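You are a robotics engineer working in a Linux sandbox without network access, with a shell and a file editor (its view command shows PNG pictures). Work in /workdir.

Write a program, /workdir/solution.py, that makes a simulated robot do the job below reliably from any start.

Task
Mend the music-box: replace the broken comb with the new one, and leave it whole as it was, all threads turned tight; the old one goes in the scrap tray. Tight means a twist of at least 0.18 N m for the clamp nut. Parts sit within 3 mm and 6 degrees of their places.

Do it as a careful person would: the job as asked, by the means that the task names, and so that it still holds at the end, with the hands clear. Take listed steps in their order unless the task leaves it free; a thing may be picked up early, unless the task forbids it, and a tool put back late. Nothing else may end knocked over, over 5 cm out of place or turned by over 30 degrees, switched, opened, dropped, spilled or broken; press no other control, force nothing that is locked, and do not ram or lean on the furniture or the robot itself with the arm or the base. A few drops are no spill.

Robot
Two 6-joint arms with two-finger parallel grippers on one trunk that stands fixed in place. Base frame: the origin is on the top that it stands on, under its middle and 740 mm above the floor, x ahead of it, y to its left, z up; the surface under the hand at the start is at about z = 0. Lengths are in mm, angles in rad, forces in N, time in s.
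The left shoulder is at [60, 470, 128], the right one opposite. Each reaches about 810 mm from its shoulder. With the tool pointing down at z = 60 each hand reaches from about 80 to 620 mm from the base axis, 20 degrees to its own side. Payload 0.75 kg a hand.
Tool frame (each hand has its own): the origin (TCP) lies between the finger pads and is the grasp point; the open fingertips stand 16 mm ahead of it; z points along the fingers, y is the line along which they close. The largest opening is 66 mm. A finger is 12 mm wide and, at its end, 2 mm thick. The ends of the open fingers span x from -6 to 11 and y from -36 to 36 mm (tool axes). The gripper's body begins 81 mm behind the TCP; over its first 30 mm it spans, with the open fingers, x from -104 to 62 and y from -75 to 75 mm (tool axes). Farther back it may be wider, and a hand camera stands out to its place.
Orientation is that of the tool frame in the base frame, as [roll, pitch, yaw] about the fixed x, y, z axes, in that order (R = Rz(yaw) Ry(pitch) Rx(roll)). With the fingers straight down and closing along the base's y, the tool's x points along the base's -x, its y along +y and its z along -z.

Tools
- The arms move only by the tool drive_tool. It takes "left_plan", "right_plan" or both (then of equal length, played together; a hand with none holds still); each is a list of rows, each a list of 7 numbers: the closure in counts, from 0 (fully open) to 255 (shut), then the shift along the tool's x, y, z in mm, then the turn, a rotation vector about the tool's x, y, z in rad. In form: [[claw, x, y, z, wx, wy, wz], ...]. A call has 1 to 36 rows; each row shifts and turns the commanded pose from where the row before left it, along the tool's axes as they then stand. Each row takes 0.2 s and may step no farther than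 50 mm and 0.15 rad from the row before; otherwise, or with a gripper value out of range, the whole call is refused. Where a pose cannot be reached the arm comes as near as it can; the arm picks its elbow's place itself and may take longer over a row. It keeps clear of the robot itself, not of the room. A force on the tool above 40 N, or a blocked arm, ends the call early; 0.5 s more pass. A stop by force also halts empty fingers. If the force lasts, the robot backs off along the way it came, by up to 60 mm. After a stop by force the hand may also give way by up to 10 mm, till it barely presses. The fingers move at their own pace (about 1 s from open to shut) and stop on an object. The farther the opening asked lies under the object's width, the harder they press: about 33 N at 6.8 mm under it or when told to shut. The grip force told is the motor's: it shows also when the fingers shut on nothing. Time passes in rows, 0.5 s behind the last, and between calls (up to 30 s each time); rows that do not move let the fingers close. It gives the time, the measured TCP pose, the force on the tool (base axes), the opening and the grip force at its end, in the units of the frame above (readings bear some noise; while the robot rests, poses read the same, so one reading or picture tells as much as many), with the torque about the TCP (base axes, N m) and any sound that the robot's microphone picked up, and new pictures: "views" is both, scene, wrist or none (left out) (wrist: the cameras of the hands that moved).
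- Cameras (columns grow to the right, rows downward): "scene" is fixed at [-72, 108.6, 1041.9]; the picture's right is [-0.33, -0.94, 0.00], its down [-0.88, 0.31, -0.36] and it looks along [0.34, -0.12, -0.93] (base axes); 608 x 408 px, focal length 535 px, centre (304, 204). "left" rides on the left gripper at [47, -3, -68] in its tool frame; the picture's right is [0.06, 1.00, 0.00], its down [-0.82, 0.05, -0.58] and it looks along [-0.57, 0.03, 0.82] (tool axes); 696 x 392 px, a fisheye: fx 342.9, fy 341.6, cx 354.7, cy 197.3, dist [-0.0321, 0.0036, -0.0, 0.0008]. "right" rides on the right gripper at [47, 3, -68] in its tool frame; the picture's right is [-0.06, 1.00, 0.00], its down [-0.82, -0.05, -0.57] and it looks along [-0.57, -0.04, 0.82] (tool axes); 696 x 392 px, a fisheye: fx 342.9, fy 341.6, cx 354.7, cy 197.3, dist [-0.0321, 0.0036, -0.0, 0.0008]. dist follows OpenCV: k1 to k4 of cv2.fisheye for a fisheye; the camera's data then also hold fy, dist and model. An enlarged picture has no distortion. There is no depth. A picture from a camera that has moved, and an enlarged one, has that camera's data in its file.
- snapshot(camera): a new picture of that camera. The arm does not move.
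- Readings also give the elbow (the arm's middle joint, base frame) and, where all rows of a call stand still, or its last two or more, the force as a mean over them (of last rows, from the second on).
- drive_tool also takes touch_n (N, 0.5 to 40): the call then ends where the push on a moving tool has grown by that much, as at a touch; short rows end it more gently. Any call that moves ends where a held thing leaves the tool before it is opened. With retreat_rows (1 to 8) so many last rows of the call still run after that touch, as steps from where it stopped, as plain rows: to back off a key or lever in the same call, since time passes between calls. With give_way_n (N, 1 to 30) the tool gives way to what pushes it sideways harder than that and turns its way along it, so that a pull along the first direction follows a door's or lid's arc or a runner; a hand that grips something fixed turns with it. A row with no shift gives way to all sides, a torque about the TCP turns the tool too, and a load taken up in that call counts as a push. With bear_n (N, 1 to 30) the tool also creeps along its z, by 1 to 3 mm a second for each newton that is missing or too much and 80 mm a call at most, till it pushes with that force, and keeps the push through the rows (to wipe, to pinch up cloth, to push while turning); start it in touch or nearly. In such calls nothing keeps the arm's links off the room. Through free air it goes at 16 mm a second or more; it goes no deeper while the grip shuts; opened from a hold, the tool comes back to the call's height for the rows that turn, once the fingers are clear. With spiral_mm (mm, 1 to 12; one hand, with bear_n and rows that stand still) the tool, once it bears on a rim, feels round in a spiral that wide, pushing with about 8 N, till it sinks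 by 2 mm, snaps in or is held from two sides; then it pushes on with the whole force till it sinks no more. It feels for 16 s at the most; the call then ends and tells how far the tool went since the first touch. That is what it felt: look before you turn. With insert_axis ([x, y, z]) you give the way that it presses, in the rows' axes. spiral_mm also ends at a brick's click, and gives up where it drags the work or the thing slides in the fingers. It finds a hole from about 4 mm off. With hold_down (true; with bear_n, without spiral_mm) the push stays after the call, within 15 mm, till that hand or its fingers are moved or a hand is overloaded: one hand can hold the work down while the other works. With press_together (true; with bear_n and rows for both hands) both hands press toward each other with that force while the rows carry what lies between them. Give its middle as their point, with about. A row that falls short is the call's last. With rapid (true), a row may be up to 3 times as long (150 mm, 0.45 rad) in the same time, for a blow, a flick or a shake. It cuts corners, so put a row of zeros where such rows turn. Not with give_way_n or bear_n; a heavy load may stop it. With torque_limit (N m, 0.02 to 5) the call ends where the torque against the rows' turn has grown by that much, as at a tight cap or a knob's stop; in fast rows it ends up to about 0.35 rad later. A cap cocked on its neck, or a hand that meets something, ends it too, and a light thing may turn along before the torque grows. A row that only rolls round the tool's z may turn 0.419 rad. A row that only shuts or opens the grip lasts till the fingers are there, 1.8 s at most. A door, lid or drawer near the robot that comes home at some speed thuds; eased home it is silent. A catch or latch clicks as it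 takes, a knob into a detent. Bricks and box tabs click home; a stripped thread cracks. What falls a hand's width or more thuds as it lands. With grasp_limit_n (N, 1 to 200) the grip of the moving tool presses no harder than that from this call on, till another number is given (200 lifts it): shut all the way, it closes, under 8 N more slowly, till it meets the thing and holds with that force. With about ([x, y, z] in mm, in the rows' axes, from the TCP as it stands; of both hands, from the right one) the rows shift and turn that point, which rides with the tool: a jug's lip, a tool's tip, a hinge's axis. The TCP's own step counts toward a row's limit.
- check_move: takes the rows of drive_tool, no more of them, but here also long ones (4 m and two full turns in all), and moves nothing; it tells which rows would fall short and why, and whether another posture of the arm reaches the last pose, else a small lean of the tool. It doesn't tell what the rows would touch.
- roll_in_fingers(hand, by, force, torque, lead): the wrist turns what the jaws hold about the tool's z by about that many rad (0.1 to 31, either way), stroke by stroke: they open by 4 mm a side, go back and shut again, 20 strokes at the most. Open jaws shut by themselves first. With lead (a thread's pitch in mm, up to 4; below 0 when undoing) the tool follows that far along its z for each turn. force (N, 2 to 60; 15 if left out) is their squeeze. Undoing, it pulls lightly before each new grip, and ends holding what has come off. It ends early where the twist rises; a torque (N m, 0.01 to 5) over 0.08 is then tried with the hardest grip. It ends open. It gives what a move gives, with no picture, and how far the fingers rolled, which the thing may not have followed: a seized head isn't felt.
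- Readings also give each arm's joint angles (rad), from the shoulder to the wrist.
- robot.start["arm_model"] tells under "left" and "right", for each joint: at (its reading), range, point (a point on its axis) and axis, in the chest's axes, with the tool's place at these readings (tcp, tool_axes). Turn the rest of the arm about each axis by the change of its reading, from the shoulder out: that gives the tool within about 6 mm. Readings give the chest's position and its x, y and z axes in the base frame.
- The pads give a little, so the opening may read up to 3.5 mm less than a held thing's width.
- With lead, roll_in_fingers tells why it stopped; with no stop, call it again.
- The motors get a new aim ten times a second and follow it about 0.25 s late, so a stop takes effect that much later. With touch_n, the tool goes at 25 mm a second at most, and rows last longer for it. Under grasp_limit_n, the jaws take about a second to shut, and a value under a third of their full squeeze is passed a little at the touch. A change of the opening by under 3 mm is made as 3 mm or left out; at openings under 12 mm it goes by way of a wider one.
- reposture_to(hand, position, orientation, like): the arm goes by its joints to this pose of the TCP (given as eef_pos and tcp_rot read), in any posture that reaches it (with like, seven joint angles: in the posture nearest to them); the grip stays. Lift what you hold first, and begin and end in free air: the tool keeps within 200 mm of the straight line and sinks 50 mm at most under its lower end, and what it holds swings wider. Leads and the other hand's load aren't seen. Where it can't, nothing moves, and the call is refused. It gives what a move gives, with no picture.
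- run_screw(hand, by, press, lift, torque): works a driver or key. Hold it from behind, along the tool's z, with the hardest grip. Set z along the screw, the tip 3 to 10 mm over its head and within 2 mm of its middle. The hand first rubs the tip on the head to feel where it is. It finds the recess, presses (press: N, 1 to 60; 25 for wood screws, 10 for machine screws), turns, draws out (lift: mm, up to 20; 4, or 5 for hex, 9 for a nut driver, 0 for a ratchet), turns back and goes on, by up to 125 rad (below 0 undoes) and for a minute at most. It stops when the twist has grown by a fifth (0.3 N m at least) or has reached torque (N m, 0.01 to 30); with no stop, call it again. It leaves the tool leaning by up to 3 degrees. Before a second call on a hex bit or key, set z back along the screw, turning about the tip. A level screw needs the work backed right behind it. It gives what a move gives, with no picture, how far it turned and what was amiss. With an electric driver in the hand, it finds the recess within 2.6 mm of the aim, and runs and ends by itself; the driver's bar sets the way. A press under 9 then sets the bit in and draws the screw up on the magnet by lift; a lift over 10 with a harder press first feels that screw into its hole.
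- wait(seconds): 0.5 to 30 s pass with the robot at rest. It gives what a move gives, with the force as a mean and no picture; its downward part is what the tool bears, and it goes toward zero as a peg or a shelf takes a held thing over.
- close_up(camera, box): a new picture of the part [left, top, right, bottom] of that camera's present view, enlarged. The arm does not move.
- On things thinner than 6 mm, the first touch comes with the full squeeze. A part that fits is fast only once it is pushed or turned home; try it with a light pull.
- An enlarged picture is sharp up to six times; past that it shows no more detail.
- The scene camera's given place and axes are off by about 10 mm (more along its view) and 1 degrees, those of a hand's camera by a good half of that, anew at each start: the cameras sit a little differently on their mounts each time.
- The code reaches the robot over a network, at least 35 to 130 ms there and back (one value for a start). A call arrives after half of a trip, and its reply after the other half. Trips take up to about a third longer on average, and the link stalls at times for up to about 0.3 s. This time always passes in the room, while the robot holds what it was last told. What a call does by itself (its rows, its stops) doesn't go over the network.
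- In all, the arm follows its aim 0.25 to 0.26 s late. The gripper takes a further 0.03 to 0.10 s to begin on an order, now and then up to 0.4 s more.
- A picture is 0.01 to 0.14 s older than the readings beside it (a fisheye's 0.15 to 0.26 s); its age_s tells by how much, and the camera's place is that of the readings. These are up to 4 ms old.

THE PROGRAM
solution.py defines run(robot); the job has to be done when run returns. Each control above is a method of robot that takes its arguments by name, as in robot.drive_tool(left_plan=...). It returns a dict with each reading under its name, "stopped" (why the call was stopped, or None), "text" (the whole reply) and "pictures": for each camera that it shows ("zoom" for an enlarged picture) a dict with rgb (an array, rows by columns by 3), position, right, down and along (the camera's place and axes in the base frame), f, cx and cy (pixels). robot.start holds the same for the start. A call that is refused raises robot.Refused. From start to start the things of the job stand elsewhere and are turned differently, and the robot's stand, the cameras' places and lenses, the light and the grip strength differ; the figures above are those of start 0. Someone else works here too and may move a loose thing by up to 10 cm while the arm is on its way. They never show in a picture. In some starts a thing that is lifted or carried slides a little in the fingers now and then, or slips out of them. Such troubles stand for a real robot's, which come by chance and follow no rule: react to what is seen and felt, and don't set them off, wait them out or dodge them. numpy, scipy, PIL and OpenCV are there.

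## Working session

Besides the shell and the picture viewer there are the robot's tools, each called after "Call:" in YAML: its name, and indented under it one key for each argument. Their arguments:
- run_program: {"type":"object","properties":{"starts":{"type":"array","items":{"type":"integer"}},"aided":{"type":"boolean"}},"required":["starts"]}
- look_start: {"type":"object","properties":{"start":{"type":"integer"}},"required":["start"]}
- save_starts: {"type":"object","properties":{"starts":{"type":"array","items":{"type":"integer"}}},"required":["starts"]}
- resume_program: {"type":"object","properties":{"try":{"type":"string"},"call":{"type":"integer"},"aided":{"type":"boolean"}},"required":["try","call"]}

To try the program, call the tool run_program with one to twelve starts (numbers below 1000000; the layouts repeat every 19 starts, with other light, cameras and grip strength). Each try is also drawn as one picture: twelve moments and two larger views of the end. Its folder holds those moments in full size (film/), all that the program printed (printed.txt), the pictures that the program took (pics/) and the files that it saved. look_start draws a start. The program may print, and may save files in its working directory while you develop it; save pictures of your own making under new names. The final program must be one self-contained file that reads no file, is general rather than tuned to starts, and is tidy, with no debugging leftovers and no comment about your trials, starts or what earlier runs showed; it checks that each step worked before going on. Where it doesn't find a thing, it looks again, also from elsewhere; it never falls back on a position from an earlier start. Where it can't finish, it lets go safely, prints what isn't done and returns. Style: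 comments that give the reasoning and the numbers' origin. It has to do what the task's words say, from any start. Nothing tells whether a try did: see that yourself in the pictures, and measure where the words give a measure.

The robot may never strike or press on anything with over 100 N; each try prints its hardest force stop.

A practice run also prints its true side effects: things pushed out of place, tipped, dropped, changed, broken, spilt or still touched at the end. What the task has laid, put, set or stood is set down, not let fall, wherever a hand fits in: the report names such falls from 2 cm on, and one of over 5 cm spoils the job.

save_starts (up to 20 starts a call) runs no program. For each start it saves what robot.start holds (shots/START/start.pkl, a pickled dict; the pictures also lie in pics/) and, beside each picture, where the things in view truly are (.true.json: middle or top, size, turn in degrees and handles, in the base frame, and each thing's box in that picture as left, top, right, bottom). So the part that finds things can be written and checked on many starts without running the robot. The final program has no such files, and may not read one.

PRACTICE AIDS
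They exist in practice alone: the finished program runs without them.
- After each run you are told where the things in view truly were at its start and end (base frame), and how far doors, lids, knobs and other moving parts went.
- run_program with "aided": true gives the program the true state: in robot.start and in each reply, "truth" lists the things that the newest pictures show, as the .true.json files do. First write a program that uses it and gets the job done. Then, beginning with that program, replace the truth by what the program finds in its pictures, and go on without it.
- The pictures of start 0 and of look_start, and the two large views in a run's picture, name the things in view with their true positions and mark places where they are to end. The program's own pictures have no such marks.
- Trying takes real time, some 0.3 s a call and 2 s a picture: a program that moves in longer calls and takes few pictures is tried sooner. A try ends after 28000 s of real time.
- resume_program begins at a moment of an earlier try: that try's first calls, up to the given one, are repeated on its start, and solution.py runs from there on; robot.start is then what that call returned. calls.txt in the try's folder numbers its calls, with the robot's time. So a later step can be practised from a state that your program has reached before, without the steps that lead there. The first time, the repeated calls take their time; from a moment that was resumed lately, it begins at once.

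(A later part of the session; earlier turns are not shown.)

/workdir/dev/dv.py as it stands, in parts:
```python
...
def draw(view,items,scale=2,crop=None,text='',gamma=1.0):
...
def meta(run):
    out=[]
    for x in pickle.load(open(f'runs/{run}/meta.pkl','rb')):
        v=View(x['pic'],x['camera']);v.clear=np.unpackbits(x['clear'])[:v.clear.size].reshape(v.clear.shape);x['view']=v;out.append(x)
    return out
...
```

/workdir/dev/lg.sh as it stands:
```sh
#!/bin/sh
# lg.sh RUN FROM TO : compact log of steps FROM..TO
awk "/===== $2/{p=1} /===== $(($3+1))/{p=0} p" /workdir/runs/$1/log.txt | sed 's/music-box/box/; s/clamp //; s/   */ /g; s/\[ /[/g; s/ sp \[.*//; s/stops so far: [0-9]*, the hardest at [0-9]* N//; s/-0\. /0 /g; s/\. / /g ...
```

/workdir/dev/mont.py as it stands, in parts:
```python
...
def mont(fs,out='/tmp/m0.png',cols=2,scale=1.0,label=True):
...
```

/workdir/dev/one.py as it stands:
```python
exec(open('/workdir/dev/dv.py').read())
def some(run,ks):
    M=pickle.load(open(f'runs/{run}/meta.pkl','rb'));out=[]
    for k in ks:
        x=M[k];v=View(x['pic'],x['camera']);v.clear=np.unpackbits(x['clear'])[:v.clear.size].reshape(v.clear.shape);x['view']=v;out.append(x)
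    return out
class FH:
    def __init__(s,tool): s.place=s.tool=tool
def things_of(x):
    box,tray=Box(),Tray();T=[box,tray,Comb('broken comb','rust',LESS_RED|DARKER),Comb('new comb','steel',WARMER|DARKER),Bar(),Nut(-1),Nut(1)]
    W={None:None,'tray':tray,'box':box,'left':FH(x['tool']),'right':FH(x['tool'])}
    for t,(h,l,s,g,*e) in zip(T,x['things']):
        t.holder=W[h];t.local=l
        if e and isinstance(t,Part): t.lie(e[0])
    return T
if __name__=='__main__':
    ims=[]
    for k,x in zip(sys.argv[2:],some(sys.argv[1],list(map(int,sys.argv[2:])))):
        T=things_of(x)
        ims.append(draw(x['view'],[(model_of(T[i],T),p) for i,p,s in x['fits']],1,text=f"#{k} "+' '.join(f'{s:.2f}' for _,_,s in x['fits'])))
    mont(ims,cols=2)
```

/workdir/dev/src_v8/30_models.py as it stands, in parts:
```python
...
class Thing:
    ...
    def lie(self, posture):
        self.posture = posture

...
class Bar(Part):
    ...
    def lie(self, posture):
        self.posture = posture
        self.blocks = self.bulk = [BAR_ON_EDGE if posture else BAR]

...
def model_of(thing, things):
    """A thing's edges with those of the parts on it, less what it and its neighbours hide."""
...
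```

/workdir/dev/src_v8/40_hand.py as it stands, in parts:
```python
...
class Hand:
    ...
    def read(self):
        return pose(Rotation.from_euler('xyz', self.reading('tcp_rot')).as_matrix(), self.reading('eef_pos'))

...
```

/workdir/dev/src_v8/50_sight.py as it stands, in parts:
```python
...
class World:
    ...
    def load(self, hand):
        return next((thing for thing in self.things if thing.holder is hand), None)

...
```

Call:
run_program:
  starts: [1,4,5,9,12,16,18,10]
  aided: true

```text
start 1: the program ran to its end; ended at 1203 s after 760 calls; force stops 2, the hardest at 46 N; side effects: none; picture: runs/061_start1/film.png
truly, at the start (base frame, mm): musical box middle [298.0, 88.0, 40.0], turned -119.0 degrees; new comb middle [210.0, -271.0, 5.0], turned -101.0 degrees; clamp bar middle [267.0, 105.0, 56.0], turned -119.0 degrees; clamp nut middle [287.0, 142.0, 67.0], turned -119.0 degrees; clamp nut middle [246.0, 69.0, 67.0], turned -119.0 degrees; broken comb middle [285.0, 95.0, 47.0], turned -119.0 degrees; scrap tray inside top [307.0, 392.0, 4.0], turned -76.0 degrees; scrap tray middle [307.0, 392.0, 13.0], turned -76.0 degrees; leaflet middle [583.0, 95.0, 133.0], turned -93.0 degrees
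truly, at the end (base frame, mm): musical box middle [301.0, 86.0, 40.0], turned -120.0 degrees; new comb middle [287.0, 94.0, 47.0], turned -120.0 degrees; clamp bar middle [269.0, 105.0, 56.0], turned -120.0 degrees; clamp nut middle [314.0, 186.0, 33.0], turned -25.0 degrees; clamp nut middle [217.0, 26.0, 33.0], turned -36.0 degrees; broken comb middle [309.0, 391.0, 9.0], turned 104.0 degrees; scrap tray inside top [305.0, 400.0, 4.0], turned -76.0 degrees; scrap tray middle [305.0, 400.0, 13.0], turned -76.0 degrees
[3@219] FORCED DROP clamp bar 1 8 box frame [  0. -36.  85.] 0
[3@221] Trouble: the clamp bar has slipped out of the left hand.
[4@294] FORCED DROP broken comb 14 38 box frame [-122.   24.   93.] 79
[4@296] Trouble: the broken comb has slipped out of the left hand.
[4@349] Trouble: the fingers have met something beside the broken comb.
[4@382] Trouble: the fingers have met something beside the broken comb.
[4@411] Trouble: the jaws shut to 0.0 mm on the broken comb.
[5@536] FORCED DROP new comb 16 18 box frame [75. -9. 98.] 2
[5@538] Trouble: the new comb has slipped out of the right hand.
[6@638] FORCED DROP clamp bar 4 10 box frame [ -33. -101.   71.] 2
[6@640] Trouble: the clamp bar has slipped out of the left hand.

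start 4: the program ran to its end; ended at 604 s after 400 calls; force stops 0; side effects: mbox comb old was dropped, not set down; picture: runs/061_start4/film.png
truly, at the start (base frame, mm): musical box middle [291.0, -99.0, 40.0], turned -101.0 degrees; new comb middle [295.0, -357.0, 5.0], turned -132.0 degrees; clamp bar middle [256.0, -92.0, 56.0], turned -101.0 degrees; clamp nut middle [264.0, -51.0, 67.0], turned -101.0 degrees; clamp nut middle [248.0, -133.0, 67.0], turned -101.0 degrees; broken comb middle [277.0, -96.0, 47.0], turned -101.0 degrees; scrap tray inside top [253.0, 237.0, 4.0], turned -122.0 degrees; leaflet middle [547.0, -94.0, 133.0], turned -88.0 degrees; scrap tray middle [253.0, 237.0, 13.0], turned -122.0 degrees
truly, at the end (base frame, mm): musical box middle [291.0, -100.0, 40.0], turned -101.0 degrees; new comb middle [295.0, -357.0, 5.0], turned -132.0 degrees; clamp bar middle [156.0, -130.0, 4.0], turned -101.0 degrees; clamp nut middle [258.0, 19.0, 33.0], turned 175.0 degrees; clamp nut middle [237.0, -188.0, 33.0], turned -114.0 degrees; broken comb middle [293.0, 79.0, 18.0], turned -50.0 degrees; scrap tray inside top [250.0, 245.0, 4.0], turned -124.0 degrees; scrap tray middle [250.0, 245.0, 13.0], turned -124.0 degrees; leaflet middle [547.0, -94.0, 133.0], turned -88.0 degrees
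[3@208] FORCED DROP clamp bar 7 9 box frame [  56. -128.   51.] -1
[3@210] Trouble: the clamp bar has slipped out of the right hand.
[4@271] FORCED DROP broken comb 11 28 box frame [-111.   -2.   92.] 60
[4@273] Trouble: the broken comb has slipped out of the left hand.
[4@349] Trouble: the broken comb is nowhere to be seen.
[4@362] Trouble: the left arm has not got to the end of its way.
[4@366] Trouble: the left arm has not got to the end of its way.
[4@370] Trouble: the left arm has not got to the end of its way.
[4@374] Trouble: the left arm has not got to the end of its way.
[4@378] Trouble: the left arm has not got to the end of its way.
[4@382] Trouble: the left arm has not got to the end of its way.
[4@386] Trouble: the left arm has not got to the end of its way.
[4@390] Trouble: the left arm has not got to the end of its way.
[4@394] Trouble: the left arm has not got to the end of its way.
[4@398] Trouble: the left arm has not got to the end of its way.
[4@398] GAVE UP

start 5: the program ran to its end; ended at 747 s after 518 calls; force stops 0; side effects: none; picture: runs/061_start5/film.png
truly, at the start (base frame, mm): musical box middle [268.0, -22.0, 40.0], turned -75.0 degrees; new comb middle [413.0, -294.0, 5.0], turned -124.0 degrees; clamp bar middle [234.0, -31.0, 56.0], turned -75.0 degrees; clamp nut middle [223.0, 9.0, 67.0], turned -75.0 degrees; clamp nut middle [245.0, -72.0, 67.0], turned -75.0 degrees; broken comb middle [254.0, -25.0, 47.0], turned -75.0 degrees; scrap tray inside top [208.0, 303.0, 4.0], turned -80.0 degrees; leaflet middle [560.0, 23.0, 133.0], turned -100.0 degrees; scrap tray middle [208.0, 303.0, 13.0], turned -80.0 degrees
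truly, at the end (base frame, mm): musical box middle [270.0, -21.0, 40.0], turned -74.0 degrees; new comb middle [255.0, -24.0, 47.0], turned -74.0 degrees; clamp bar middle [234.0, -30.0, 56.0], turned -75.0 degrees; clamp nut middle [209.0, 62.0, 33.0], turned 65.0 degrees; clamp nut middle [253.0, -117.0, 33.0], turned -67.0 degrees; broken comb middle [215.0, 318.0, 9.0], turned -80.0 degrees; scrap tray inside top [207.0, 303.0, 4.0], turned -80.0 degrees; scrap tray middle [207.0, 303.0, 13.0], turned -80.0 degrees
[3@211] FORCED DROP clamp bar 8 10 box frame [  94. -125.   48.] -1
[3@213] Trouble: the clamp bar has slipped out of the right hand.
[4@259] FORCED DROP broken comb 24 30 box frame [-260.   42.   87.] 143
[4@261] Trouble: the broken comb has slipped out of the left hand.
[5@346] FORCED DROP new comb 12 13 box frame [ 61. -13.  98.] 0
[5@348] Trouble: the new comb has slipped out of the right hand.
[5@422] Trouble: the new comb has slipped out of the right hand.
[6@454] FORCED DROP clamp bar 3 8 box frame [  94. -101.   69.] -6
[6@456] Trouble: the clamp bar has slipped out of the right hand.

start 9: the program ran to its end; ended at 204 s after 142 calls; force stops 0; side effects: none; picture: runs/061_start9/film.png
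truly, at the start (base frame, mm): musical box middle [278.0, -50.0, 40.0], turned -50.0 degrees; new comb middle [224.0, -317.0, 5.0], turned -101.0 degrees; clamp bar middle [251.0, -73.0, 56.0], turned -50.0 degrees; clamp nut middle [224.0, -41.0, 67.0], turned -50.0 degrees; clamp nut middle [278.0, -106.0, 67.0], turned -50.0 degrees; broken comb middle [267.0, -60.0, 47.0], turned -50.0 degrees; scrap tray inside top [229.0, 266.0, 4.0], turned -80.0 degrees; leaflet middle [621.0, 65.0, 133.0], turned -89.0 degrees; scrap tray middle [229.0, 266.0, 13.0], turned -80.0 degrees
truly, at the end (base frame, mm): musical box middle [278.0, -50.0, 40.0], turned -50.0 degrees; new comb middle [224.0, -317.0, 5.0], turned -101.0 degrees; clamp bar middle [251.0, -73.0, 56.0], turned -50.0 degrees; clamp nut middle [212.0, -239.0, 12.0], turned 93.0 degrees; clamp nut middle [278.0, -106.0, 67.0], turned -50.0 degrees; broken comb middle [267.0, -60.0, 47.0], turned -50.0 degrees; scrap tray inside top [229.0, 266.0, 4.0], turned -80.0 degrees; scrap tray middle [229.0, 266.0, 13.0], turned -80.0 degrees
[1@92] Trouble: the left nut has slipped out of the right hand.
[1@110] Trouble: the left arm has not got to the end of its way.
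[1@112] Trouble: the left arm has not got to the end of its way.
[1@114] Trouble: the left arm has not got to the end of its way.
[1@116] Trouble: the left arm has not got to the end of its way.
[1@118] Trouble: the left arm has not got to the end of its way.
[1@120] Trouble: the left arm has not got to the end of its way.
[1@122] Trouble: the left arm has not got to the end of its way.
[1@124] Trouble: the left arm has not got to the end of its way.
[1@126] Trouble: the left arm has not got to the end of its way.
[1@128] Trouble: the left arm has not got to the end of its way.
[1@130] Trouble: the left arm has not got to the end of its way.
[1@130] GAVE UP
[1@131] Trouble: the left arm has not got to the end of its way.
[1@132] Trouble: the left arm has not got to the end of its way.
[1@133] Trouble: the left arm has not got to the end of its way.
[1@134] Trouble: the left arm has not got to the end of its way.
[1@135] Trouble: the left arm has not got to the end of its way.
[1@136] Trouble: the left arm has not got to the end of its way.
[1@137] Trouble: the left arm has not got to the end of its way.
[1@138] Trouble: the left arm has not got to the end of its way.
[1@139] Trouble: the left arm has not got to the end of its way.
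[1@140] Trouble: the left arm has not got to the end of its way.
[1@141] Trouble: the left arm has not got to the end of its way.
[1@142] Trouble: the left arm has not got to the end of its way.

start 12: the program ran to its end; ended at 1292 s after 897 calls; force stops 0; side effects: none; picture: runs/061_start12/film.png
truly, at the start (base frame, mm): musical box middle [213.0, -53.0, 40.0], turned -124.0 degrees; new comb middle [338.0, -339.0, 5.0], turned -47.0 degrees; clamp bar middle [183.0, -33.0, 56.0], turned -124.0 degrees; clamp nut middle [206.0, 2.0, 67.0], turned -124.0 degrees; clamp nut middle [159.0, -68.0, 67.0], turned -124.0 degrees; broken comb middle [200.0, -45.0, 47.0], turned -124.0 degrees; scrap tray inside top [354.0, 283.0, 4.0], turned -86.0 degrees; scrap tray middle [354.0, 283.0, 13.0], turned -86.0 degrees; leaflet middle [616.0, 15.0, 133.0], turned -97.0 degrees
truly, at the end (base frame, mm): musical box middle [213.0, -53.0, 40.0], turned -124.0 degrees; new comb middle [91.0, -187.0, 20.0], turned -120.0 degrees; clamp bar middle [166.0, 55.0, 4.0], turned -126.0 degrees; clamp nut middle [238.0, 46.0, 33.0], turned -26.0 degrees; clamp nut middle [128.0, -99.0, 33.0], turned -176.0 degrees; broken comb middle [351.0, 274.0, 9.0], turned 95.0 degrees; scrap tray inside top [354.0, 283.0, 4.0], turned -86.0 degrees; scrap tray middle [354.0, 283.0, 13.0], turned -86.0 degrees
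[3@214] FORCED DROP clamp bar 6 12 box frame [-64. -98.  77.] 0
[3@216] Trouble: the clamp bar has slipped out of the left hand.
[4@257] FORCED DROP broken comb 38 37 box frame [-324.  -55.   91.] -141
[4@259] Trouble: the broken comb has slipped out of the left hand.
[4@299] Trouble: the jaws shut to 0.0 mm on the broken comb.
[5@376] FORCED DROP new comb 16 21 box frame [ 68.  44. 102.] 19
[5@378] Trouble: the new comb has slipped out of the right hand.
[5@398] Trouble: the new comb does not show between the fingers.
[5@415] Trouble: the new comb does not show between the fingers.
[5@477] Trouble: the jaws shut to 25.4 mm on the new comb.
[5@519] Trouble: the new comb does not show between the fingers.
[5@572] Trouble: the new comb does not show between the fingers.
[5@631] Trouble: the jaws shut to 25.9 mm on the new comb.
[5@692] Trouble: the right hand does not get to the new comb.
[5@730] Trouble: the new comb does not show between the fingers.
[5@787] Trouble: the right hand does not get to the new comb.
[5@843] Trouble: the new comb does not show between the fingers.
[5@893] Trouble: the new comb does not show between the fingers.
[5@893] GAVE UP

start 16: the program ran to its end; ended at 822 s after 563 calls; force stops 0; side effects: none; picture: runs/061_start16/film.png
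truly, at the start (base frame, mm): musical box middle [210.0, 0.0, 40.0], turned -58.0 degrees; new comb middle [299.0, -281.0, 5.0], turned 23.0 degrees; clamp bar middle [180.0, -19.0, 56.0], turned -58.0 degrees; clamp nut middle [158.0, 17.0, 67.0], turned -58.0 degrees; clamp nut middle [202.0, -55.0, 67.0], turned -58.0 degrees; broken comb middle [198.0, -8.0, 47.0], turned -58.0 degrees; scrap tray inside top [316.0, 359.0, 4.0], turned -58.0 degrees; leaflet middle [585.0, 104.0, 133.0], turned -85.0 degrees; scrap tray middle [316.0, 359.0, 13.0], turned -58.0 degrees
truly, at the end (base frame, mm): musical box middle [211.0, 0.0, 40.0], turned -58.0 degrees; new comb middle [198.0, -8.0, 47.0], turned -58.0 degrees; clamp bar middle [180.0, -20.0, 56.0], turned -58.0 degrees; clamp nut middle [128.0, 62.0, 33.0], turned 116.0 degrees; clamp nut middle [240.0, -79.0, 33.0], turned -55.0 degrees; broken comb middle [336.0, 347.0, 9.0], turned -60.0 degrees; scrap tray inside top [316.0, 359.0, 4.0], turned -58.0 degrees; scrap tray middle [316.0, 359.0, 13.0], turned -58.0 degrees
[3@230] FORCED DROP clamp bar 3 10 box frame [ 23. -61.  90.] 0
[3@232] Trouble: the clamp bar has slipped out of the right hand.
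[4@310] FORCED DROP broken comb 16 23 box frame [-193.  185.   84.] -14
[4@312] Trouble: the broken comb has slipped out of the left hand.
[5@392] FORCED DROP new comb 13 24 box frame [101. -23. 107.] 45
[5@394] Trouble: the new comb has slipped out of the right hand.
[6@465] Trouble: the clamp bar has slipped out of the right hand.
[6@500] FORCED DROP clamp bar 9 10 box frame [ 93. -38.  93.] 0
[6@502] Trouble: the clamp bar has slipped out of the right hand.

start 18: the program ran to its end; ended at 857 s after 623 calls; force stops 0; side effects: none; picture: runs/061_start18/film.png
truly, at the start (base frame, mm): musical box middle [349.0, -46.0, 40.0], turned -73.0 degrees; new comb middle [365.0, -396.0, 5.0], turned -161.0 degrees; clamp bar middle [314.0, -56.0, 56.0], turned -73.0 degrees; clamp nut middle [302.0, -16.0, 67.0], turned -73.0 degrees; clamp nut middle [326.0, -96.0, 67.0], turned -73.0 degrees; broken comb middle [334.0, -50.0, 47.0], turned -73.0 degrees; scrap tray inside top [281.0, 301.0, 4.0], turned -109.0 degrees; scrap tray middle [281.0, 301.0, 13.0], turned -109.0 degrees; leaflet middle [635.0, -146.0, 133.0], turned -92.0 degrees
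truly, at the end (base frame, mm): musical box middle [348.0, -45.0, 40.0], turned -73.0 degrees; new comb middle [334.0, -49.0, 47.0], turned -73.0 degrees; clamp bar middle [313.0, -56.0, 56.0], turned -73.0 degrees; clamp nut middle [285.0, 38.0, 33.0], turned 67.0 degrees; clamp nut middle [341.0, -147.0, 33.0], turned -63.0 degrees; broken comb middle [278.0, 291.0, 9.0], turned -111.0 degrees; scrap tray inside top [281.0, 301.0, 4.0], turned -109.0 degrees; scrap tray middle [281.0, 301.0, 13.0], turned -109.0 degrees
[3@219] FORCED DROP clamp bar 8 8 box frame [  13. -145.   29.] 0
[3@221] Trouble: the clamp bar has slipped out of the right hand.
[4@277] FORCED DROP broken comb 21 22 box frame [-374.   77.   97.] -37
[4@279] Trouble: the broken comb has slipped out of the left hand.
[4@354] Trouble: the broken comb is nowhere to be seen.
[5@430] Trouble: the new comb does not show between the fingers.
[5@468] FORCED DROP new comb 7 17 box frame [213. -52.  65.] -50
[5@470] Trouble: the new comb has slipped out of the right hand.
[6@553] FORCED DROP clamp bar 7 10 box frame [ 73. -71.  91.] -1
[6@555] Trouble: the clamp bar has slipped out of the right hand.

start 10: the program ran to its end; ended at 809 s after 541 calls; force stops 0; side effects: none; picture: runs/061_start10/film.png
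truly, at the start (base frame, mm): musical box middle [287.0, -21.0, 40.0], turned -110.0 degrees; new comb middle [212.0, -338.0, 5.0], turned -74.0 degrees; clamp bar middle [253.0, -9.0, 56.0], turned -110.0 degrees; clamp nut middle [267.0, 30.0, 67.0], turned -110.0 degrees; clamp nut middle [239.0, -49.0, 67.0], turned -110.0 degrees; broken comb middle [273.0, -16.0, 47.0], turned -110.0 degrees; scrap tray inside top [318.0, 316.0, 4.0], turned -97.0 degrees; leaflet middle [565.0, 27.0, 133.0], turned -96.0 degrees; scrap tray middle [318.0, 316.0, 13.0], turned -97.0 degrees
truly, at the end (base frame, mm): musical box middle [287.0, -21.0, 40.0], turned -110.0 degrees; new comb middle [272.0, -17.0, 47.0], turned -110.0 degrees; clamp bar middle [253.0, -10.0, 56.0], turned -111.0 degrees; clamp nut middle [287.0, 81.0, 33.0], turned 7.0 degrees; clamp nut middle [256.0, -98.0, 33.0], turned -145.0 degrees; broken comb middle [320.0, 311.0, 9.0], turned -100.0 degrees; scrap tray inside top [318.0, 316.0, 4.0], turned -97.0 degrees; scrap tray middle [318.0, 316.0, 13.0], turned -97.0 degrees
[3@218] FORCED DROP clamp bar 2 10 box frame [-10. -47.  91.] 0
[3@220] Trouble: the clamp bar has slipped out of the left hand.
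[4@259] FORCED DROP broken comb 18 21 box frame [-327.  -82.   88.] 9
[4@261] Trouble: the broken comb has slipped out of the left hand.
[5@352] FORCED DROP new comb 2 5 box frame [299.  44.  22.] 35
[5@354] Trouble: the new comb has slipped out of the right hand.
[6@475] FORCED DROP clamp bar 7 9 box frame [ 78. -48.  92.] 2
[6@477] Trouble: the clamp bar has slipped out of the right hand.
```

```bash
cd /workdir; sh dev/lg.sh 061_start9 1 1 | tail -42 | head -34 | cut -c1-220; echo; sed -n 92,114p runs/061_start9/calls.txt | cut -c1-100
```

```text
!!!! Trouble: the left arm has not got to the end of its way.
 [116 drive_tool] left hand out of reach, approached as far as the arm can: row 1 (row 1: the arm would meet the robot's body; short by 15.0 mm and 0.0 rad)
!!!! Trouble: the left arm has not got to the end of its way.
 [118 drive_tool] left hand out of reach, approached as far as the arm can: row 1 (row 1: the arm would meet the robot's body; short by 14.0 mm and 0.0 rad)
!!!! Trouble: the left arm has not got to the end of its way.
 [120 drive_tool] left hand out of reach, approached as far as the arm can: row 1 (row 1: the arm would meet the robot's body; short by 14.0 mm and 0.0 rad)
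!!!! Trouble: the left arm has not got to the end of its way.
 [122 drive_tool] left hand out of reach, approached as far as the arm can: row 1 (row 1: the arm would meet the robot's body; short by 15.0 mm and 0.0 rad)
!!!! Trouble: the left arm has not got to the end of its way.
 [124 drive_tool] left hand out of reach, approached as far as the arm can: row 1 (row 1: the arm would meet the robot's body; short by 15.0 mm and 0.0 rad)
!!!! Trouble: the left arm has not got to the end of its way.
 [126 drive_tool] left hand out of reach, approached as far as the arm can: row 1 (row 1: the arm would meet the robot's body; short by 14.0 mm and 0.0 rad)
!!!! Trouble: the left arm has not got to the end of its way.
 [128 drive_tool] left hand out of reach, approached as far as the arm can: row 1 (row 1: the arm would meet the robot's body; short by 14.0 mm and 0.0 rad)
!!!! Trouble: the left arm has not got to the end of its way.
 [130 drive_tool] left hand out of reach, approached as far as the arm can: row 1 (row 1: the arm would meet the robot's body; short by 14.0 mm and 0.0 rad)
!!!! Trouble: the left arm has not got to the end of its way.
!!!! GAVE UP
 [131 drive_tool] left hand out of reach, approached as far as the arm can: row 1 (row 1: the arm would meet the robot's body; short by 15.0 mm and 0.0 rad)
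!!!! Trouble: the left arm has not got to the end of its way.
 [132 drive_tool] left hand out of reach, approached as far as the arm can: row 1 (row 1: the arm would meet the robot's body; short by 14.0 mm and 0.0 rad)
!!!! Trouble: the left arm has not got to the end of its way.
 [133 drive_tool] left hand out of reach, approached as far as the arm can: row 1 (row 1: the arm would meet the robot's body; short by 14.0 mm and 0.0 rad)
!!!! Trouble: the left arm has not got to the end of its way.
 [134 drive_tool] left hand out of reach, approached as far as the arm can: row 1 (row 1: the arm would meet the robot's body; short by 13.0 mm and 0.0 rad)
!!!! Trouble: the left arm has not got to the end of its way.
 [135 drive_tool] left hand out of reach, approached as far as the arm can: row 1 (row 1: the arm would meet the robot's body; short by 14.0 mm and 0.0 rad)
!!!! Trouble: the left arm has not got to the end of its way.
 [136 drive_tool] left hand out of reach, approached as far as the arm can: row 1 (row 1: the arm would meet the robot's body; short by 14.0 mm and 0.0 rad)
!!!! Trouble: the left arm has not got to the end of its way.
 [137 drive_tool] left hand out of reach, approached as far as the arm can: row 1 (row 1: the arm would meet the robot's body; short by 15.0 mm and 0.0 rad)
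!!!! Trouble: the left arm has not got to the end of its way.
 [138 drive_tool] left hand out of reach, approached as far as the arm can: row 1 (row 1: the arm would meet the robot's body; short by 13.0 mm and 0.0 rad)
!!!! Trouble: the left arm has not got to the end of its way.

92 139.9 s drive_tool
93 141.1 s drive_tool
94 142.9 s drive_tool
95 144.4 s drive_tool
96 145.8 s drive_tool
97 146.9 s wait
98 146.9 s snapshot
99 150.8 s drive_tool
100 151.9 s wait
101 152.0 s snapshot
102 156.2 s drive_tool
103 157.3 s wait
104 157.3 s snapshot
105 161.5 s drive_tool
106 162.6 s wait
107 162.6 s snapshot
108 172.8 s drive_tool
109 172.9 s snapshot
110 178.5 s drive_tool
111 179.3 s drive_tool
112 180.1 s drive_tool
113 180.8 s drive_tool
114 181.6 s drive_tool
```

View /workdir/runs/061_start9/film.png

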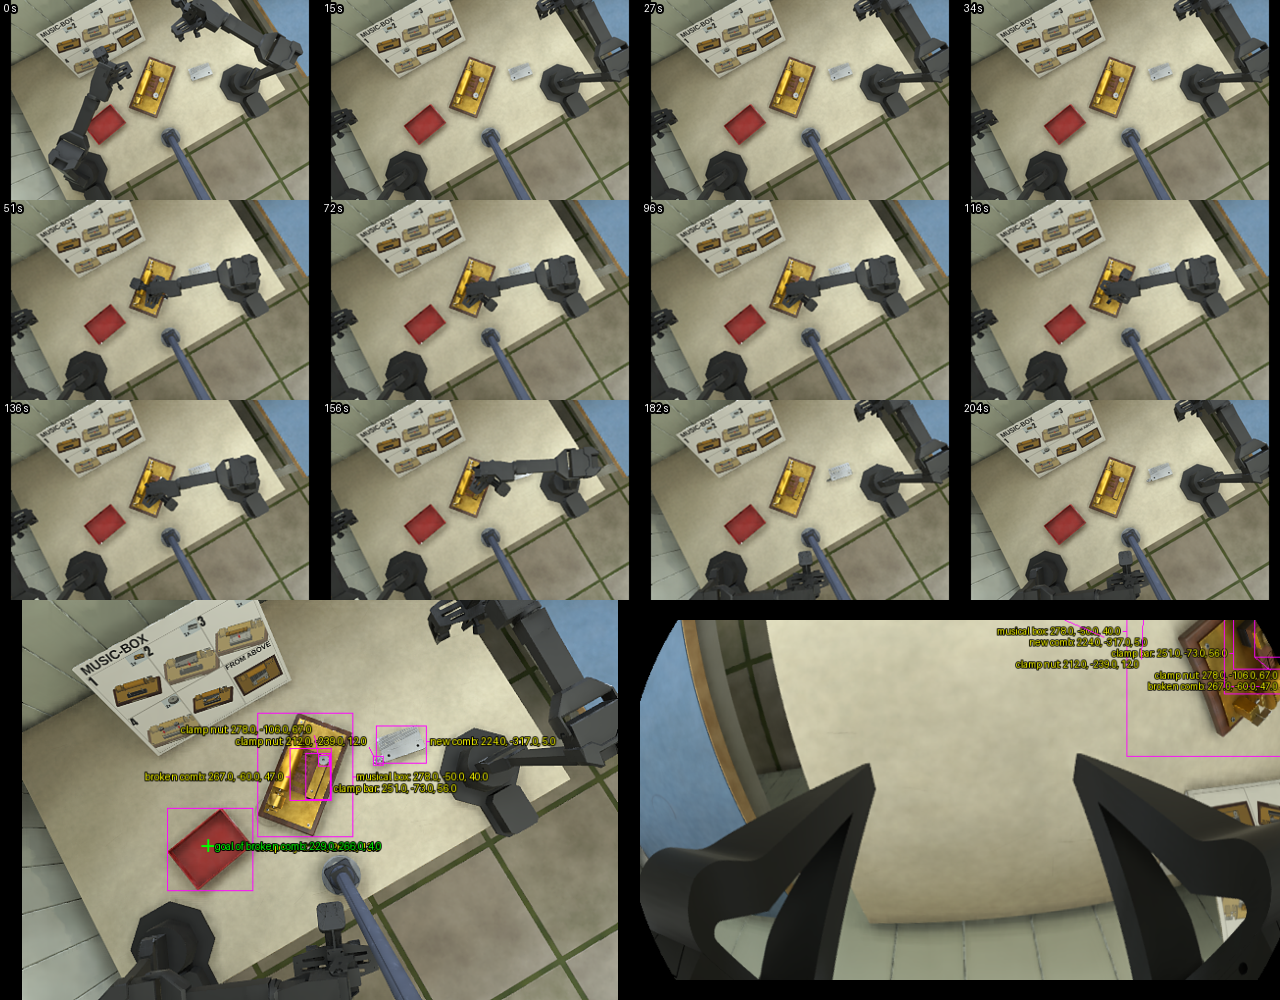

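```bash
cd /workdir && grep -n -A22 'Trouble: the left nut has slipped' runs/061_start9/log.txt | grep -v 'truth' | cut -c1-260; echo; grep -A60 'nowhere to be seen' runs/061_start4/log.txt | grep -v truth | cut -c1-260 | head -14; python - <<'E'
import pickle,numpy as np
np.set_printoptions(precision=2,suppress=True)
for r in ('061_start9','061_start4'):
    M=pickle.load(open(f'runs/{r}/meta.pkl','rb'))
    for k,x in list(enumerate(M))[-24:]:
        if 'fallen' in x: print(r,k,x['n'],x['side'],x['tool'][:3,3].round(),[ (round(s,2),p,q[:3,3].round()) for s,p,q in x['fallen'][1][:1]])
E
```

```text
42:!!!! Trouble: the left nut has slipped out of the right hand.
43-  #11 t=147 see r music-box 0.80 n=359 d [-0.1 -0.6 -0.4  0.5 -0.1  1.3] tcp [-33.5 -18.9 210.8] sp [0.34 0.42 0.17]
44-  #11 fallen r left nut
46-  #12 t=152 see r music-box 0.85 n=385 d [ 0.1 -0.9  0.3  0.1 -0.1  0.5] tcp [-74.1  14.4 200.8] sp [0.3  0.39 0.21]
47-  #12 fallen r left nut
49-  #13 t=157 see r music-box 0.75 n=302 d [-1.7  1.2  0.  -0.2  0.2 -1. ] tcp [ 17.1 -56.8 194.6] sp [0.29 0.4  0.22]
50-  #13 fallen r left nut
52-  #14 t=163 see r music-box 0.79 n=181 d [ 1.6 -4.6 -0.6  0.6 -0.3  0.2] tcp [-75.5 -73.1 203.6] sp [0.53 0.6  0.49]
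53-  #14 fallen r left nut
55-   [110 drive_tool] left hand out of reach, approached as far as the arm can: row 20 (row 20: the arm would meet the robot's body; short by 36.0 mm and 0.052 rad)
56-!!!! Trouble: the left arm has not got to the end of its way.
57-   [112 drive_tool] left hand out of reach, approached as far as the arm can: row 1 (row 1: the arm would meet the robot's body; short by 14.0 mm and 0.0 rad)
58-!!!! Trouble: the left arm has not got to the end of its way.
59-   [114 drive_tool] left hand out of reach, approached as far as the arm can: row 1 (row 1: the arm would meet the robot's body; short by 14.0 mm and 0.0 rad)
60-!!!! Trouble: the left arm has not got to the end of its way.
61-   [116 drive_tool] left hand out of reach, approached as far as the arm can: row 1 (row 1: the arm would meet the robot's body; short by 15.0 mm and 0.0 rad)
62-!!!! Trouble: the left arm has not got to the end of its way.
63-   [118 drive_tool] left hand out of reach, approached as far as the arm can: row 1 (row 1: the arm would meet the robot's body; short by 14.0 mm and 0.0 rad)
64-!!!! Trouble: the left arm has not got to the end of its way.

!!!! Trouble: the broken comb is nowhere to be seen.
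  #69 t=531 see l music-box 0.67 n=266 d [-0.7 -0.  -2.3 -0.7 -1.4 -0.7] tcp [-109.2  -26.3  194.4] sp [0.28 0.44 0.31]
  #69 fallen l broken comb | 0.76 p0 [294.  80.  13.] h-49 t18
  #70 t=536 see l music-box 0.66 n=164 d [ 0.8 -0.2  4.5 -1.5  0.1  0.5] tcp [-169.4  -56.2  132.1] sp [0.51 0.3  0.55]
  #70 fallen l broken comb | 0.69 p0 [293.  82.  18.] h-49 t18 | 0.38 p0 [293.  88.   1.] h-49 t11
  #71 t=550 see l music-box 0.54 n=235 d [-0.6  0.  -2.2  1.8  0.3  0. ] tcp [-127.    -0.9  196.1] sp [0.44 0.51 0.32]
  #71 t=550 part l broken comb 0.77 n=97 [-173.1  -15.9  -26.2   -7.7  -18.2   48.6]
   [362 drive_tool] left hand out of reach, approached as far as the arm can: row 2 (row 2: joint 6 at its end (1 is at the shoulder); short by 7.0 mm and 0.035 rad)
!!!! Trouble: the left arm has not got to the end of its way.
  #72 t=555 see l music-box 0.63 n=306 d [ 0.1  0.4 -0.2 -0.1 -0.   0.1] tcp [-125.3    1.3  196.6] sp [0.29 0.4  0.25]
  #72 t=555 part l broken comb 0.74 n=93 [-173.1  -15.8  -26.3   -7.2  -17.9   48.5]
   [366 drive_tool] left hand out of reach, approached as far as the arm can: row 2 (row 2: joint 6 at its end (1 is at the shoulder); short by 5.0 mm and 0.035 rad)
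!!!! Trouble: the left arm has not got to the end of its way.
  #73 t=560 see l music-box 0.62 n=312 d [-0.2 -0.2 -0.  -0.   0.  -0. ] tcp [-123.6    2.7  197.4] sp [0.29 0.4  0.25]
061_start9 11 98 right [245. -31. 211.] []
061_start9 12 101 right [244.  23. 201.] []
061_start9 13 104 right [249. -95. 195.] []
061_start9 14 107 right [178. -32. 204.] []
061_start4 57 315 right [ 217. -208.  130.] []
061_start4 58 318 right [ 373. -249.  194.] []
061_start4 59 321 right [ 196. -102.  198.] [(np.float64(0.43), 0, array([238., -12.,  20.]))]
061_start4 60 324 right [215. -10. 135.] []
061_start4 61 327 right [ 374. -103.  195.] []
061_start4 62 331 left [195. 101. 200.] [(np.float64(0.47), 0, array([261.,   7.,  33.]))]
061_start4 63 334 left [235.   7. 143.] [(np.float64(0.43), 0, array([251., -14.,  65.]))]
061_start4 64 337 left [375.  99. 186.] []
061_start4 65 340 left [199. 245. 203.] []
061_start4 66 343 left [371. 252. 202.] []
061_start4 67 346 left [217. 389. 200.] []
061_start4 68 349 left [372. 399. 199.] []
061_start4 69 353 left [288.  16. 197.] [(np.float64(0.76), 0, array([294.,  80.,  13.]))]
061_start4 70 356 left [269.  81. 128.] [(np.float64(0.69), 0, array([293.,  82.,  18.]))]
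```

View /workdir/runs/061_start4/film.png

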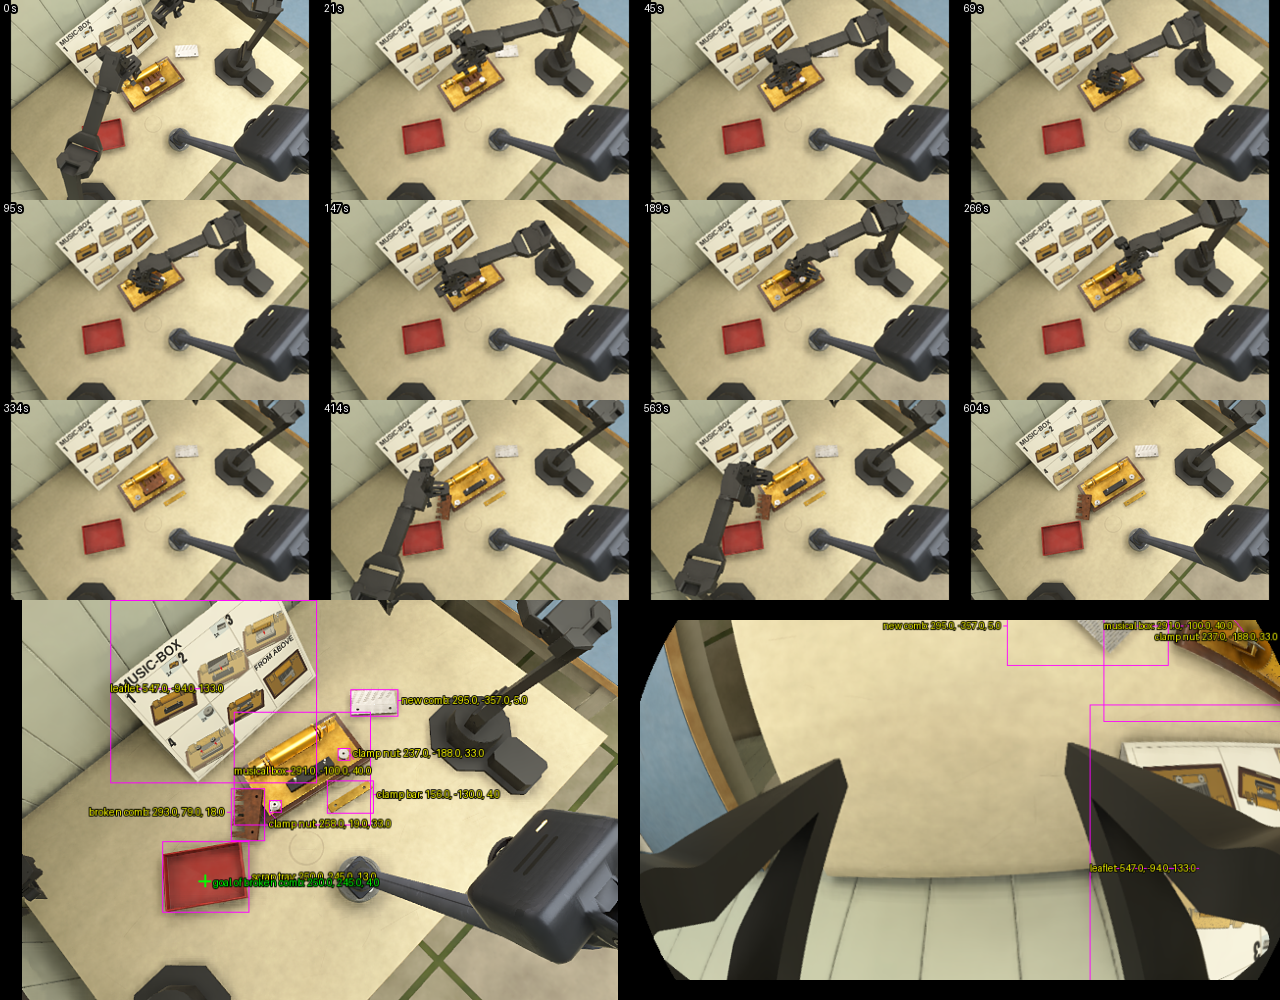

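```bash
cd /workdir && grep -A34 'Trouble: the broken comb has slipped' runs/061_start4/log.txt | grep -v truth | cut -c1-150 | head -22; echo; grep -A16 'Trouble: the broken comb has slipped' runs/061_start18/log.txt | grep -v truth | cut -c1-150; echo; awk '/FORCED DROP new comb/{f=1} f' runs/061_start12/log.txt | grep -v '^   \[\|truth\|see r' | cut -c1-140 | head -50; python dev/one.py 061_start4 39 40 41 69 && cp /tmp/m0.png /tmp/a.png
```

```text
!!!! Trouble: the broken comb has slipped out of the left hand.
  #46 t=405 see l music-box 0.62 n=196 d [-1.6 -1.4  0.6  0.6  0.  -0.5] tcp [-127.2  -25.6  215.1] sp [0.47 0.66 0.49]
  #46 fallen l broken comb | 0.74 p0 [296.  81.  12.] h-49 t18
  #47 t=410 see l music-box 0.45 n=59 d [ 2.1 -0.3  1.1 -0.7  0.4  0.8] tcp [-184.2  -51.4  126.3] sp [1.34 0.5  0.76]
  #47 fallen l broken comb | 0.46 p0 [295.  82.  15.] h-50 t16
  #48 t=415 see l music-box 0.63 n=113 d [ 2.1 -1.6 -2.6  0.8  0.1 -0.4] tcp [-190.8  -39.5  188.2] sp [1.86 1.07 0.9 ]
  #48 fallen l broken comb
  #49 t=420 see l music-box 0.61 n=156 d [-3.2  2.5  0.6 -0.2 -0.3 -0.6] tcp [-93.3 -37.9 208.3] sp [0.77 0.63 0.53]
  #49 fallen l broken comb
  #50 t=425 see l music-box 0.60 n=177 d [ 1.2 -0.2  0.5 -0.5 -0.3  0.4] tcp [-109.7  -92.   191.1] sp [0.34 0.62 0.49]
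  #50 fallen l broken comb
  #51 t=436 see l music-box 0.60 n=155 d [-0.8 -0.5 -0.3  0.1  0.3 -0.1] tcp [-136.4  -52.9  194.4] sp [0.45 0.59 0.44]
  #51 fallen l broken comb
  #52 t=441 see l music-box 0.52 n=123 d [-2.   0.5  4.1 -1.1 -0.5  0.2] tcp [-205.5  -68.3  199. ] sp [1.41 0.97 1.36]
  #52 fallen l broken comb
  #53 t=446 see l music-box 0.69 n=295 d [ 1.7  0.8 -3.   1.1  0.4 -0.4] tcp [-80.7 -51.  205.2] sp [0.29 0.58 0.29]
  #53 fallen l broken comb
  #54 fallen r broken comb
  #55 fallen r broken comb
  #56 t=462 see r music-box 0.71 n=370 d [ 1.   0.7  2.4  0.2 -0.9 -0.7] tcp [161.8 -53.3 201.2] sp [0.38 0.49 0.47]
  #56 fallen r broken comb | 0.40 p0 [ 241. -209.    8.] h-10 t6 | 0.37 p0 [ 216. -178.   10.] h-101 t17 | 0.36 p0 [ 215. -179.   12.] h-101 t18
  #57 t=467 see r music-box 0.68 n=270 d [ 0.9 -2.  -0.3 -0.3  0.9  0.7] tcp [121.2 -47.7 129.8] sp [0.31 0.3  0.37]

!!!! Trouble: the broken comb has slipped out of the left hand.
  #45 t=426 see l scrap tray 0.89 n=100 d [-8.2 -9.7 -0.1 -0.2 -0.9 -0.7] tcp [-67.9  -4.  200.7] sp [0.83 1.4  0.46]
  #45 fallen l broken comb
  #46 t=428 see l scrap tray 0.87 n=98 d [ 4.9 -6.2  8.2  0.1  2.   0.2] tcp [-128.2  -23.6  210.5] sp [0.68 1.37 0.85]
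  #46 fallen l broken comb
  #47 t=432 see l scrap tray 0.81 n=61 d [-2.7  6.  -2.2  0.5 -0.8 -0.1] tcp [  2.6  12.4 200.5] sp [1.89 1.91 0.39]
  #47 fallen l broken comb
  #48 t=435 see l scrap tray 0.84 n=68 d [ 3.3  2.  -5.  -1.1 -0.6  0.1] tcp [-37.4 -65.9 193.3] sp [1.48 1.72 0.84]
  #48 fallen l broken comb | 0.79 p0 [280. 329.  15.] h-110 t10
  #49 t=438 see l scrap tray 0.89 n=93 d [-2.2 -1.8 -0.2 -0.2 -0.2 -0.9] tcp [-57.7 -10.9 126.1] sp [0.32 0.67 0.27]
  #49 fallen l broken comb | 0.44 p0 [295. 352.  -2.] h166 t11 | 0.38 p0 [296. 354.  -2.] h-14 t8
  #50 fallen r broken comb

!!!! FORCED DROP new comb 16 21 box frame [ 68.  44. 102.] 19
!!!! Trouble: the new comb has slipped out of the right hand.
  #71 fallen r new comb | 0.78 p0 [ 105. -178.   13.] h62 t19 | 0.78 p0 [ 105. -179.   14.] h62 t19 | 0.78 p0 [ 105. -179.   15.] h62 t19
  #72 fallen r new comb | 0.78 p0 [ 104. -175.   14.] h63 t18 | 0.78 p0 [ 104. -175.   14.] h63 t18 | 0.78 p0 [ 104. -175.   14.] h63 t18
  #73 t=582 part r new comb 0.78 n=103 [ 165.5  -10.8  -28.2  -26.6   11.4 -173.5]
  #74 t=586 part r new comb 0.69 n=84 [ 166.4  -10.8  -28.9  -26.1   10.4 -173.4]
  #75 t=591 part r new comb 0.40 n=53 [ 166.8  -10.6  -29.1  -25.6   10.9 -173.3]
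!!!! Trouble: the new comb does not show between the fingers.
  #77 t=601 part r new comb 0.45 n=56 [ 166.9  -10.6  -29.3  -25.6   11.4 -173.4]
  #78 t=606 part r new comb 0.43 n=57 [ 166.2  -10.8  -28.8  -26.5   11.8 -173.5]
  #79 t=610 part r new comb 0.41 n=54 [ 166.6  -10.5  -28.7  -25.8   11.  -173.1]
  #80 t=614 part r new comb 0.45 n=45 [ 167.2  -10.6  -29.6  -25.5   10.8 -173.4]
  nestle new comb [ 6.15  0.67 -2.9  -0.06 -0.09 -0.49] F [0.9 1.6 3.8] T [-0.22  0.01 -0.12] z 53.8
!!!! Trouble: the new comb does not show between the fingers.
  #82 t=624 part r new comb 0.57 n=72 [ 167.   -10.7  -28.8  -25.7   11.6 -173.5]
  #83 t=630 part r new comb 0.47 n=62 [ 167.1  -10.7  -28.8  -25.7   11.6 -173.4]
  #84 t=634 part r new comb 0.39 n=51 [ 167.7  -10.7  -29.2  -25.5   11.2 -173.3]
  #85 t=638 part r new comb 0.80 n=118 [ 166.4  -10.7  -28.4  -26.9   12.6 -173.4]
  #86 t=642 part r new comb 0.65 n=81 [ 167.3  -10.8  -29.   -25.6   10.7 -173.6]
  #87 t=646 part r new comb 0.37 n=49 [ 167.1  -10.8  -29.1  -26.    12.1 -173.7]
  #88 t=650 part r new comb 0.81 n=120 [ 166.5  -10.7  -28.1  -26.1   12.5 -173.6]
  #89 t=654 part r new comb 0.64 n=80 [ 167.3  -10.8  -28.5  -25.3   10.4 -173.5]
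  #90 t=658 part r new comb 0.44 n=45 [ 173.3  -11.3  -28.2  -14.2    0.3 -175.3]
  #92 t=667 part r new comb 0.80 n=118 [ 166.3  -10.7  -28.2  -26.4   11.  -173.8]
  #93 t=671 part r new comb 0.70 n=87 [ 167.6  -10.5  -29.   -25.1    9.9 -173.4]
  #94 t=676 part r new comb 0.39 n=52 [ 167.7  -10.4  -29.   -25.1   10.6 -173.3]
  #95 t=680 part r new comb 0.78 n=116 [ 166.7  -10.5  -28.1  -26.4   11.6 -173.4]
  #96 t=684 part r new comb 0.59 n=75 [ 167.8  -10.4  -29.3  -25.     9.9 -173.5]
  #97 t=689 part r new comb 0.51 n=44 [ 167.   -11.3  -26.9  -25.3    5.7 -173.1]
  nestle new comb [ 7.18  1.75 -0.73 -3.84 -0.27  0.26] F [-0.2  0.4  4.3] T [-0.22 -0.07 -0.04] z 53.8
  #98 t=694 part r new comb 0.58 n=56 [ 167.2  -11.7  -26.1  -25.2    2.7 -173.1]
  nestle new comb [-0.93 -0.11 -1.41 -1.95  0.18 -0.11] F [ 0.7  8.7 -2.8] T [-0.24 -0.07 -0.04] z 51.9
  #99 t=697 part r new comb 0.57 n=54 [ 167.   -11.9  -25.8  -25.3    2.4 -173.1]
  nestle new comb [-0.35  0.73 -0.04 -0.01 -0.43 -0.01] F [ 0.6  8.4 -3.3] T [-0.22 -0.05  0.04] z 51.1
  let go new comb [-2.04  0.13 -0.01] F [ 0.4  6.5 -2.5] T [-0.19 -0.04  0.03] z 51.1
  let go new comb [-0.87 -0.03 -1.42] F [-0.2 -0.9 -6. ] T [ 0.24 -0.04  0.09] z 52.8
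  let go new comb [ 0.15 -0.21 -3.51] F [ 0.5  1.  -6.8] T [ 0.25 -0.09  0.07] z 55.1
  gone new comb [  8.24   1.56 -30.6 ] F [ 1.3  0.7 -7.3] T [ 0.22 -0.03  0.07] z 83.4
!!!! Trouble: the jaws shut to 25.4 mm on the new comb.
  #100 fallen r new comb | 0.76 p0 [ 106. -176.   15.] h62 t20 | 0.76 p0 [ 106. -176.   16.] h62 t20 | 0.47 p0 [ 124. -139.   23.] h-118 t16
  #101 fallen r new comb | 0.59 p0 [ 105. -177.   14.] h62 t19 | 0.59 p0 [ 105. -177.   14.] h62 t19 | 0.58 p0 [ 105. -177.   14.] h62 t19
  #102 t=720 part r new comb 0.77 n=101 [ 167.3   -8.6  -26.   -25.2    4.3 -173.9]
  #103 t=724 part r new comb 0.58 n=74 [ 168.4   -7.5  -28.3  -24.7    9.5 -173. ]
  #105 t=733 part r new comb 0.77 n=114 [ 168.3   -7.5  -28.3  -24.8    9.6 -173. ]
  #106 t=737 part r new comb 0.70 n=87 [ 168.3   -7.6  -28.   -24.9    9.  -173. ]
  #107 t=742 part r new comb 0.37 n=50 [ 167.4   -7.9  -27.5  -25.9   10.4 -173.2]
  #108 t=746 part r new comb 0.81 n=119 [ 168.2   -7.7  -27.8  -25.4    9.4 -172.9]
  #109 t=749 part r new comb 0.69 n=87 [ 168.5   -7.7  -28.2  -25.1    8.6 -172.9]
  #110 t=754 part r new comb 0.41 n=54 [ 168.1   -7.8  -28.1  -25.7    9.6 -173.1]
  #111 t=758 part r new comb 0.44 n=41 [ 168.    -7.9  -27.8  -26.     9.7 -173. ]
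```

View /tmp/a.png

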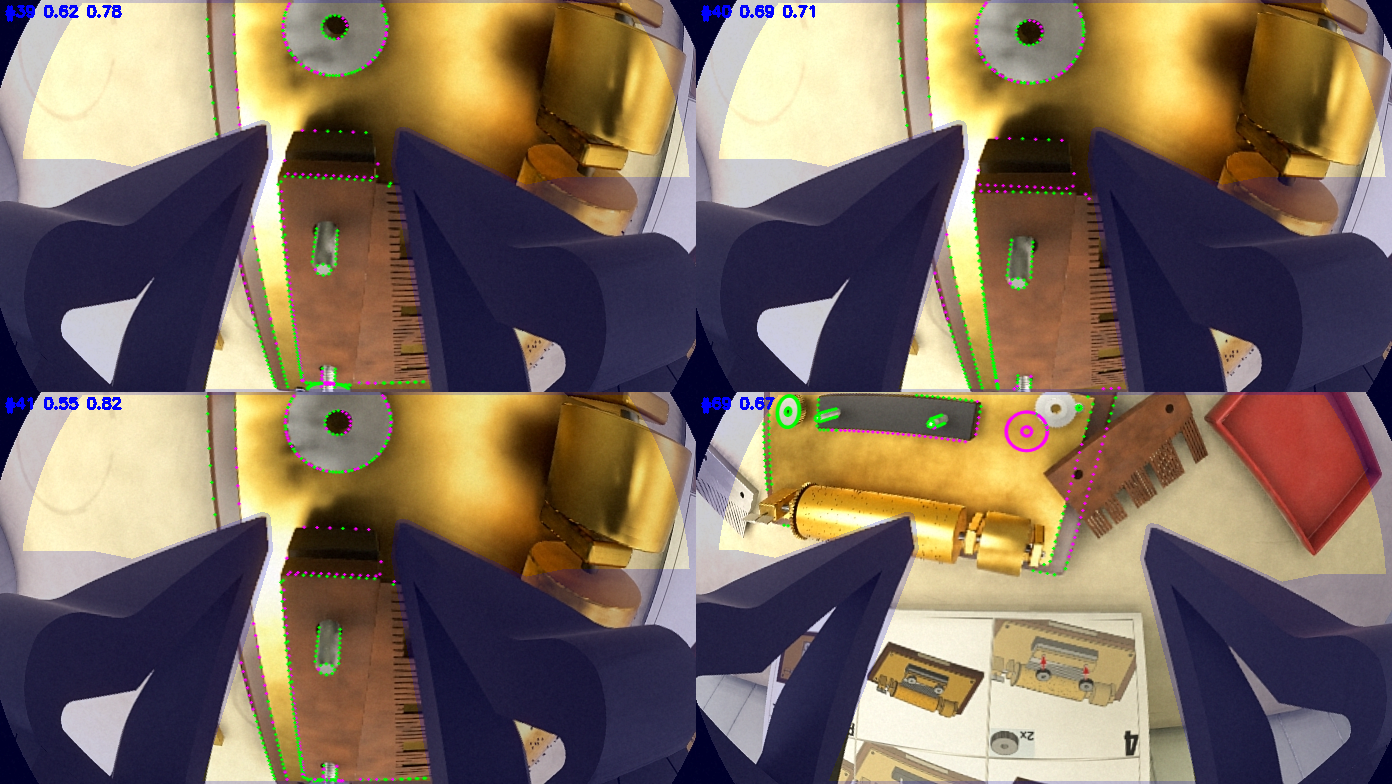

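```bash
cd /workdir && cat > dev/two.py <<'E'
exec(open('/workdir/dev/one.py').read().split("if __name__")[0])
ims=[]
for a in sys.argv[1:]:
    run,ks=a.split(':');ks=list(map(int,ks.split(',')))
    for k,x in zip(ks,some(run,ks)):
        T=things_of(x);items=[(model_of(T[i],T),p) for i,p,s in x['fits'] if i>1]
        if 'fallen' in x and x['fallen'][1]:
            t=T[x['fallen'][0]];t.lie(x['fallen'][1][0][1]);items.append((model_of(t,[t]),x['fallen'][1][0][2]))
        ims.append(draw(x['view'],items,1,text=f"{run} #{k} "+' '.join(f'{s:.2f}' for _,_,s in x['fits'])))
mont(ims,cols=2)
E
python dev/two.py 061_start4:47 061_start18:49 061_start12:74,75,80,98 && cp /tmp/m0.png /tmp/a.png
```

```text
(no output)
```

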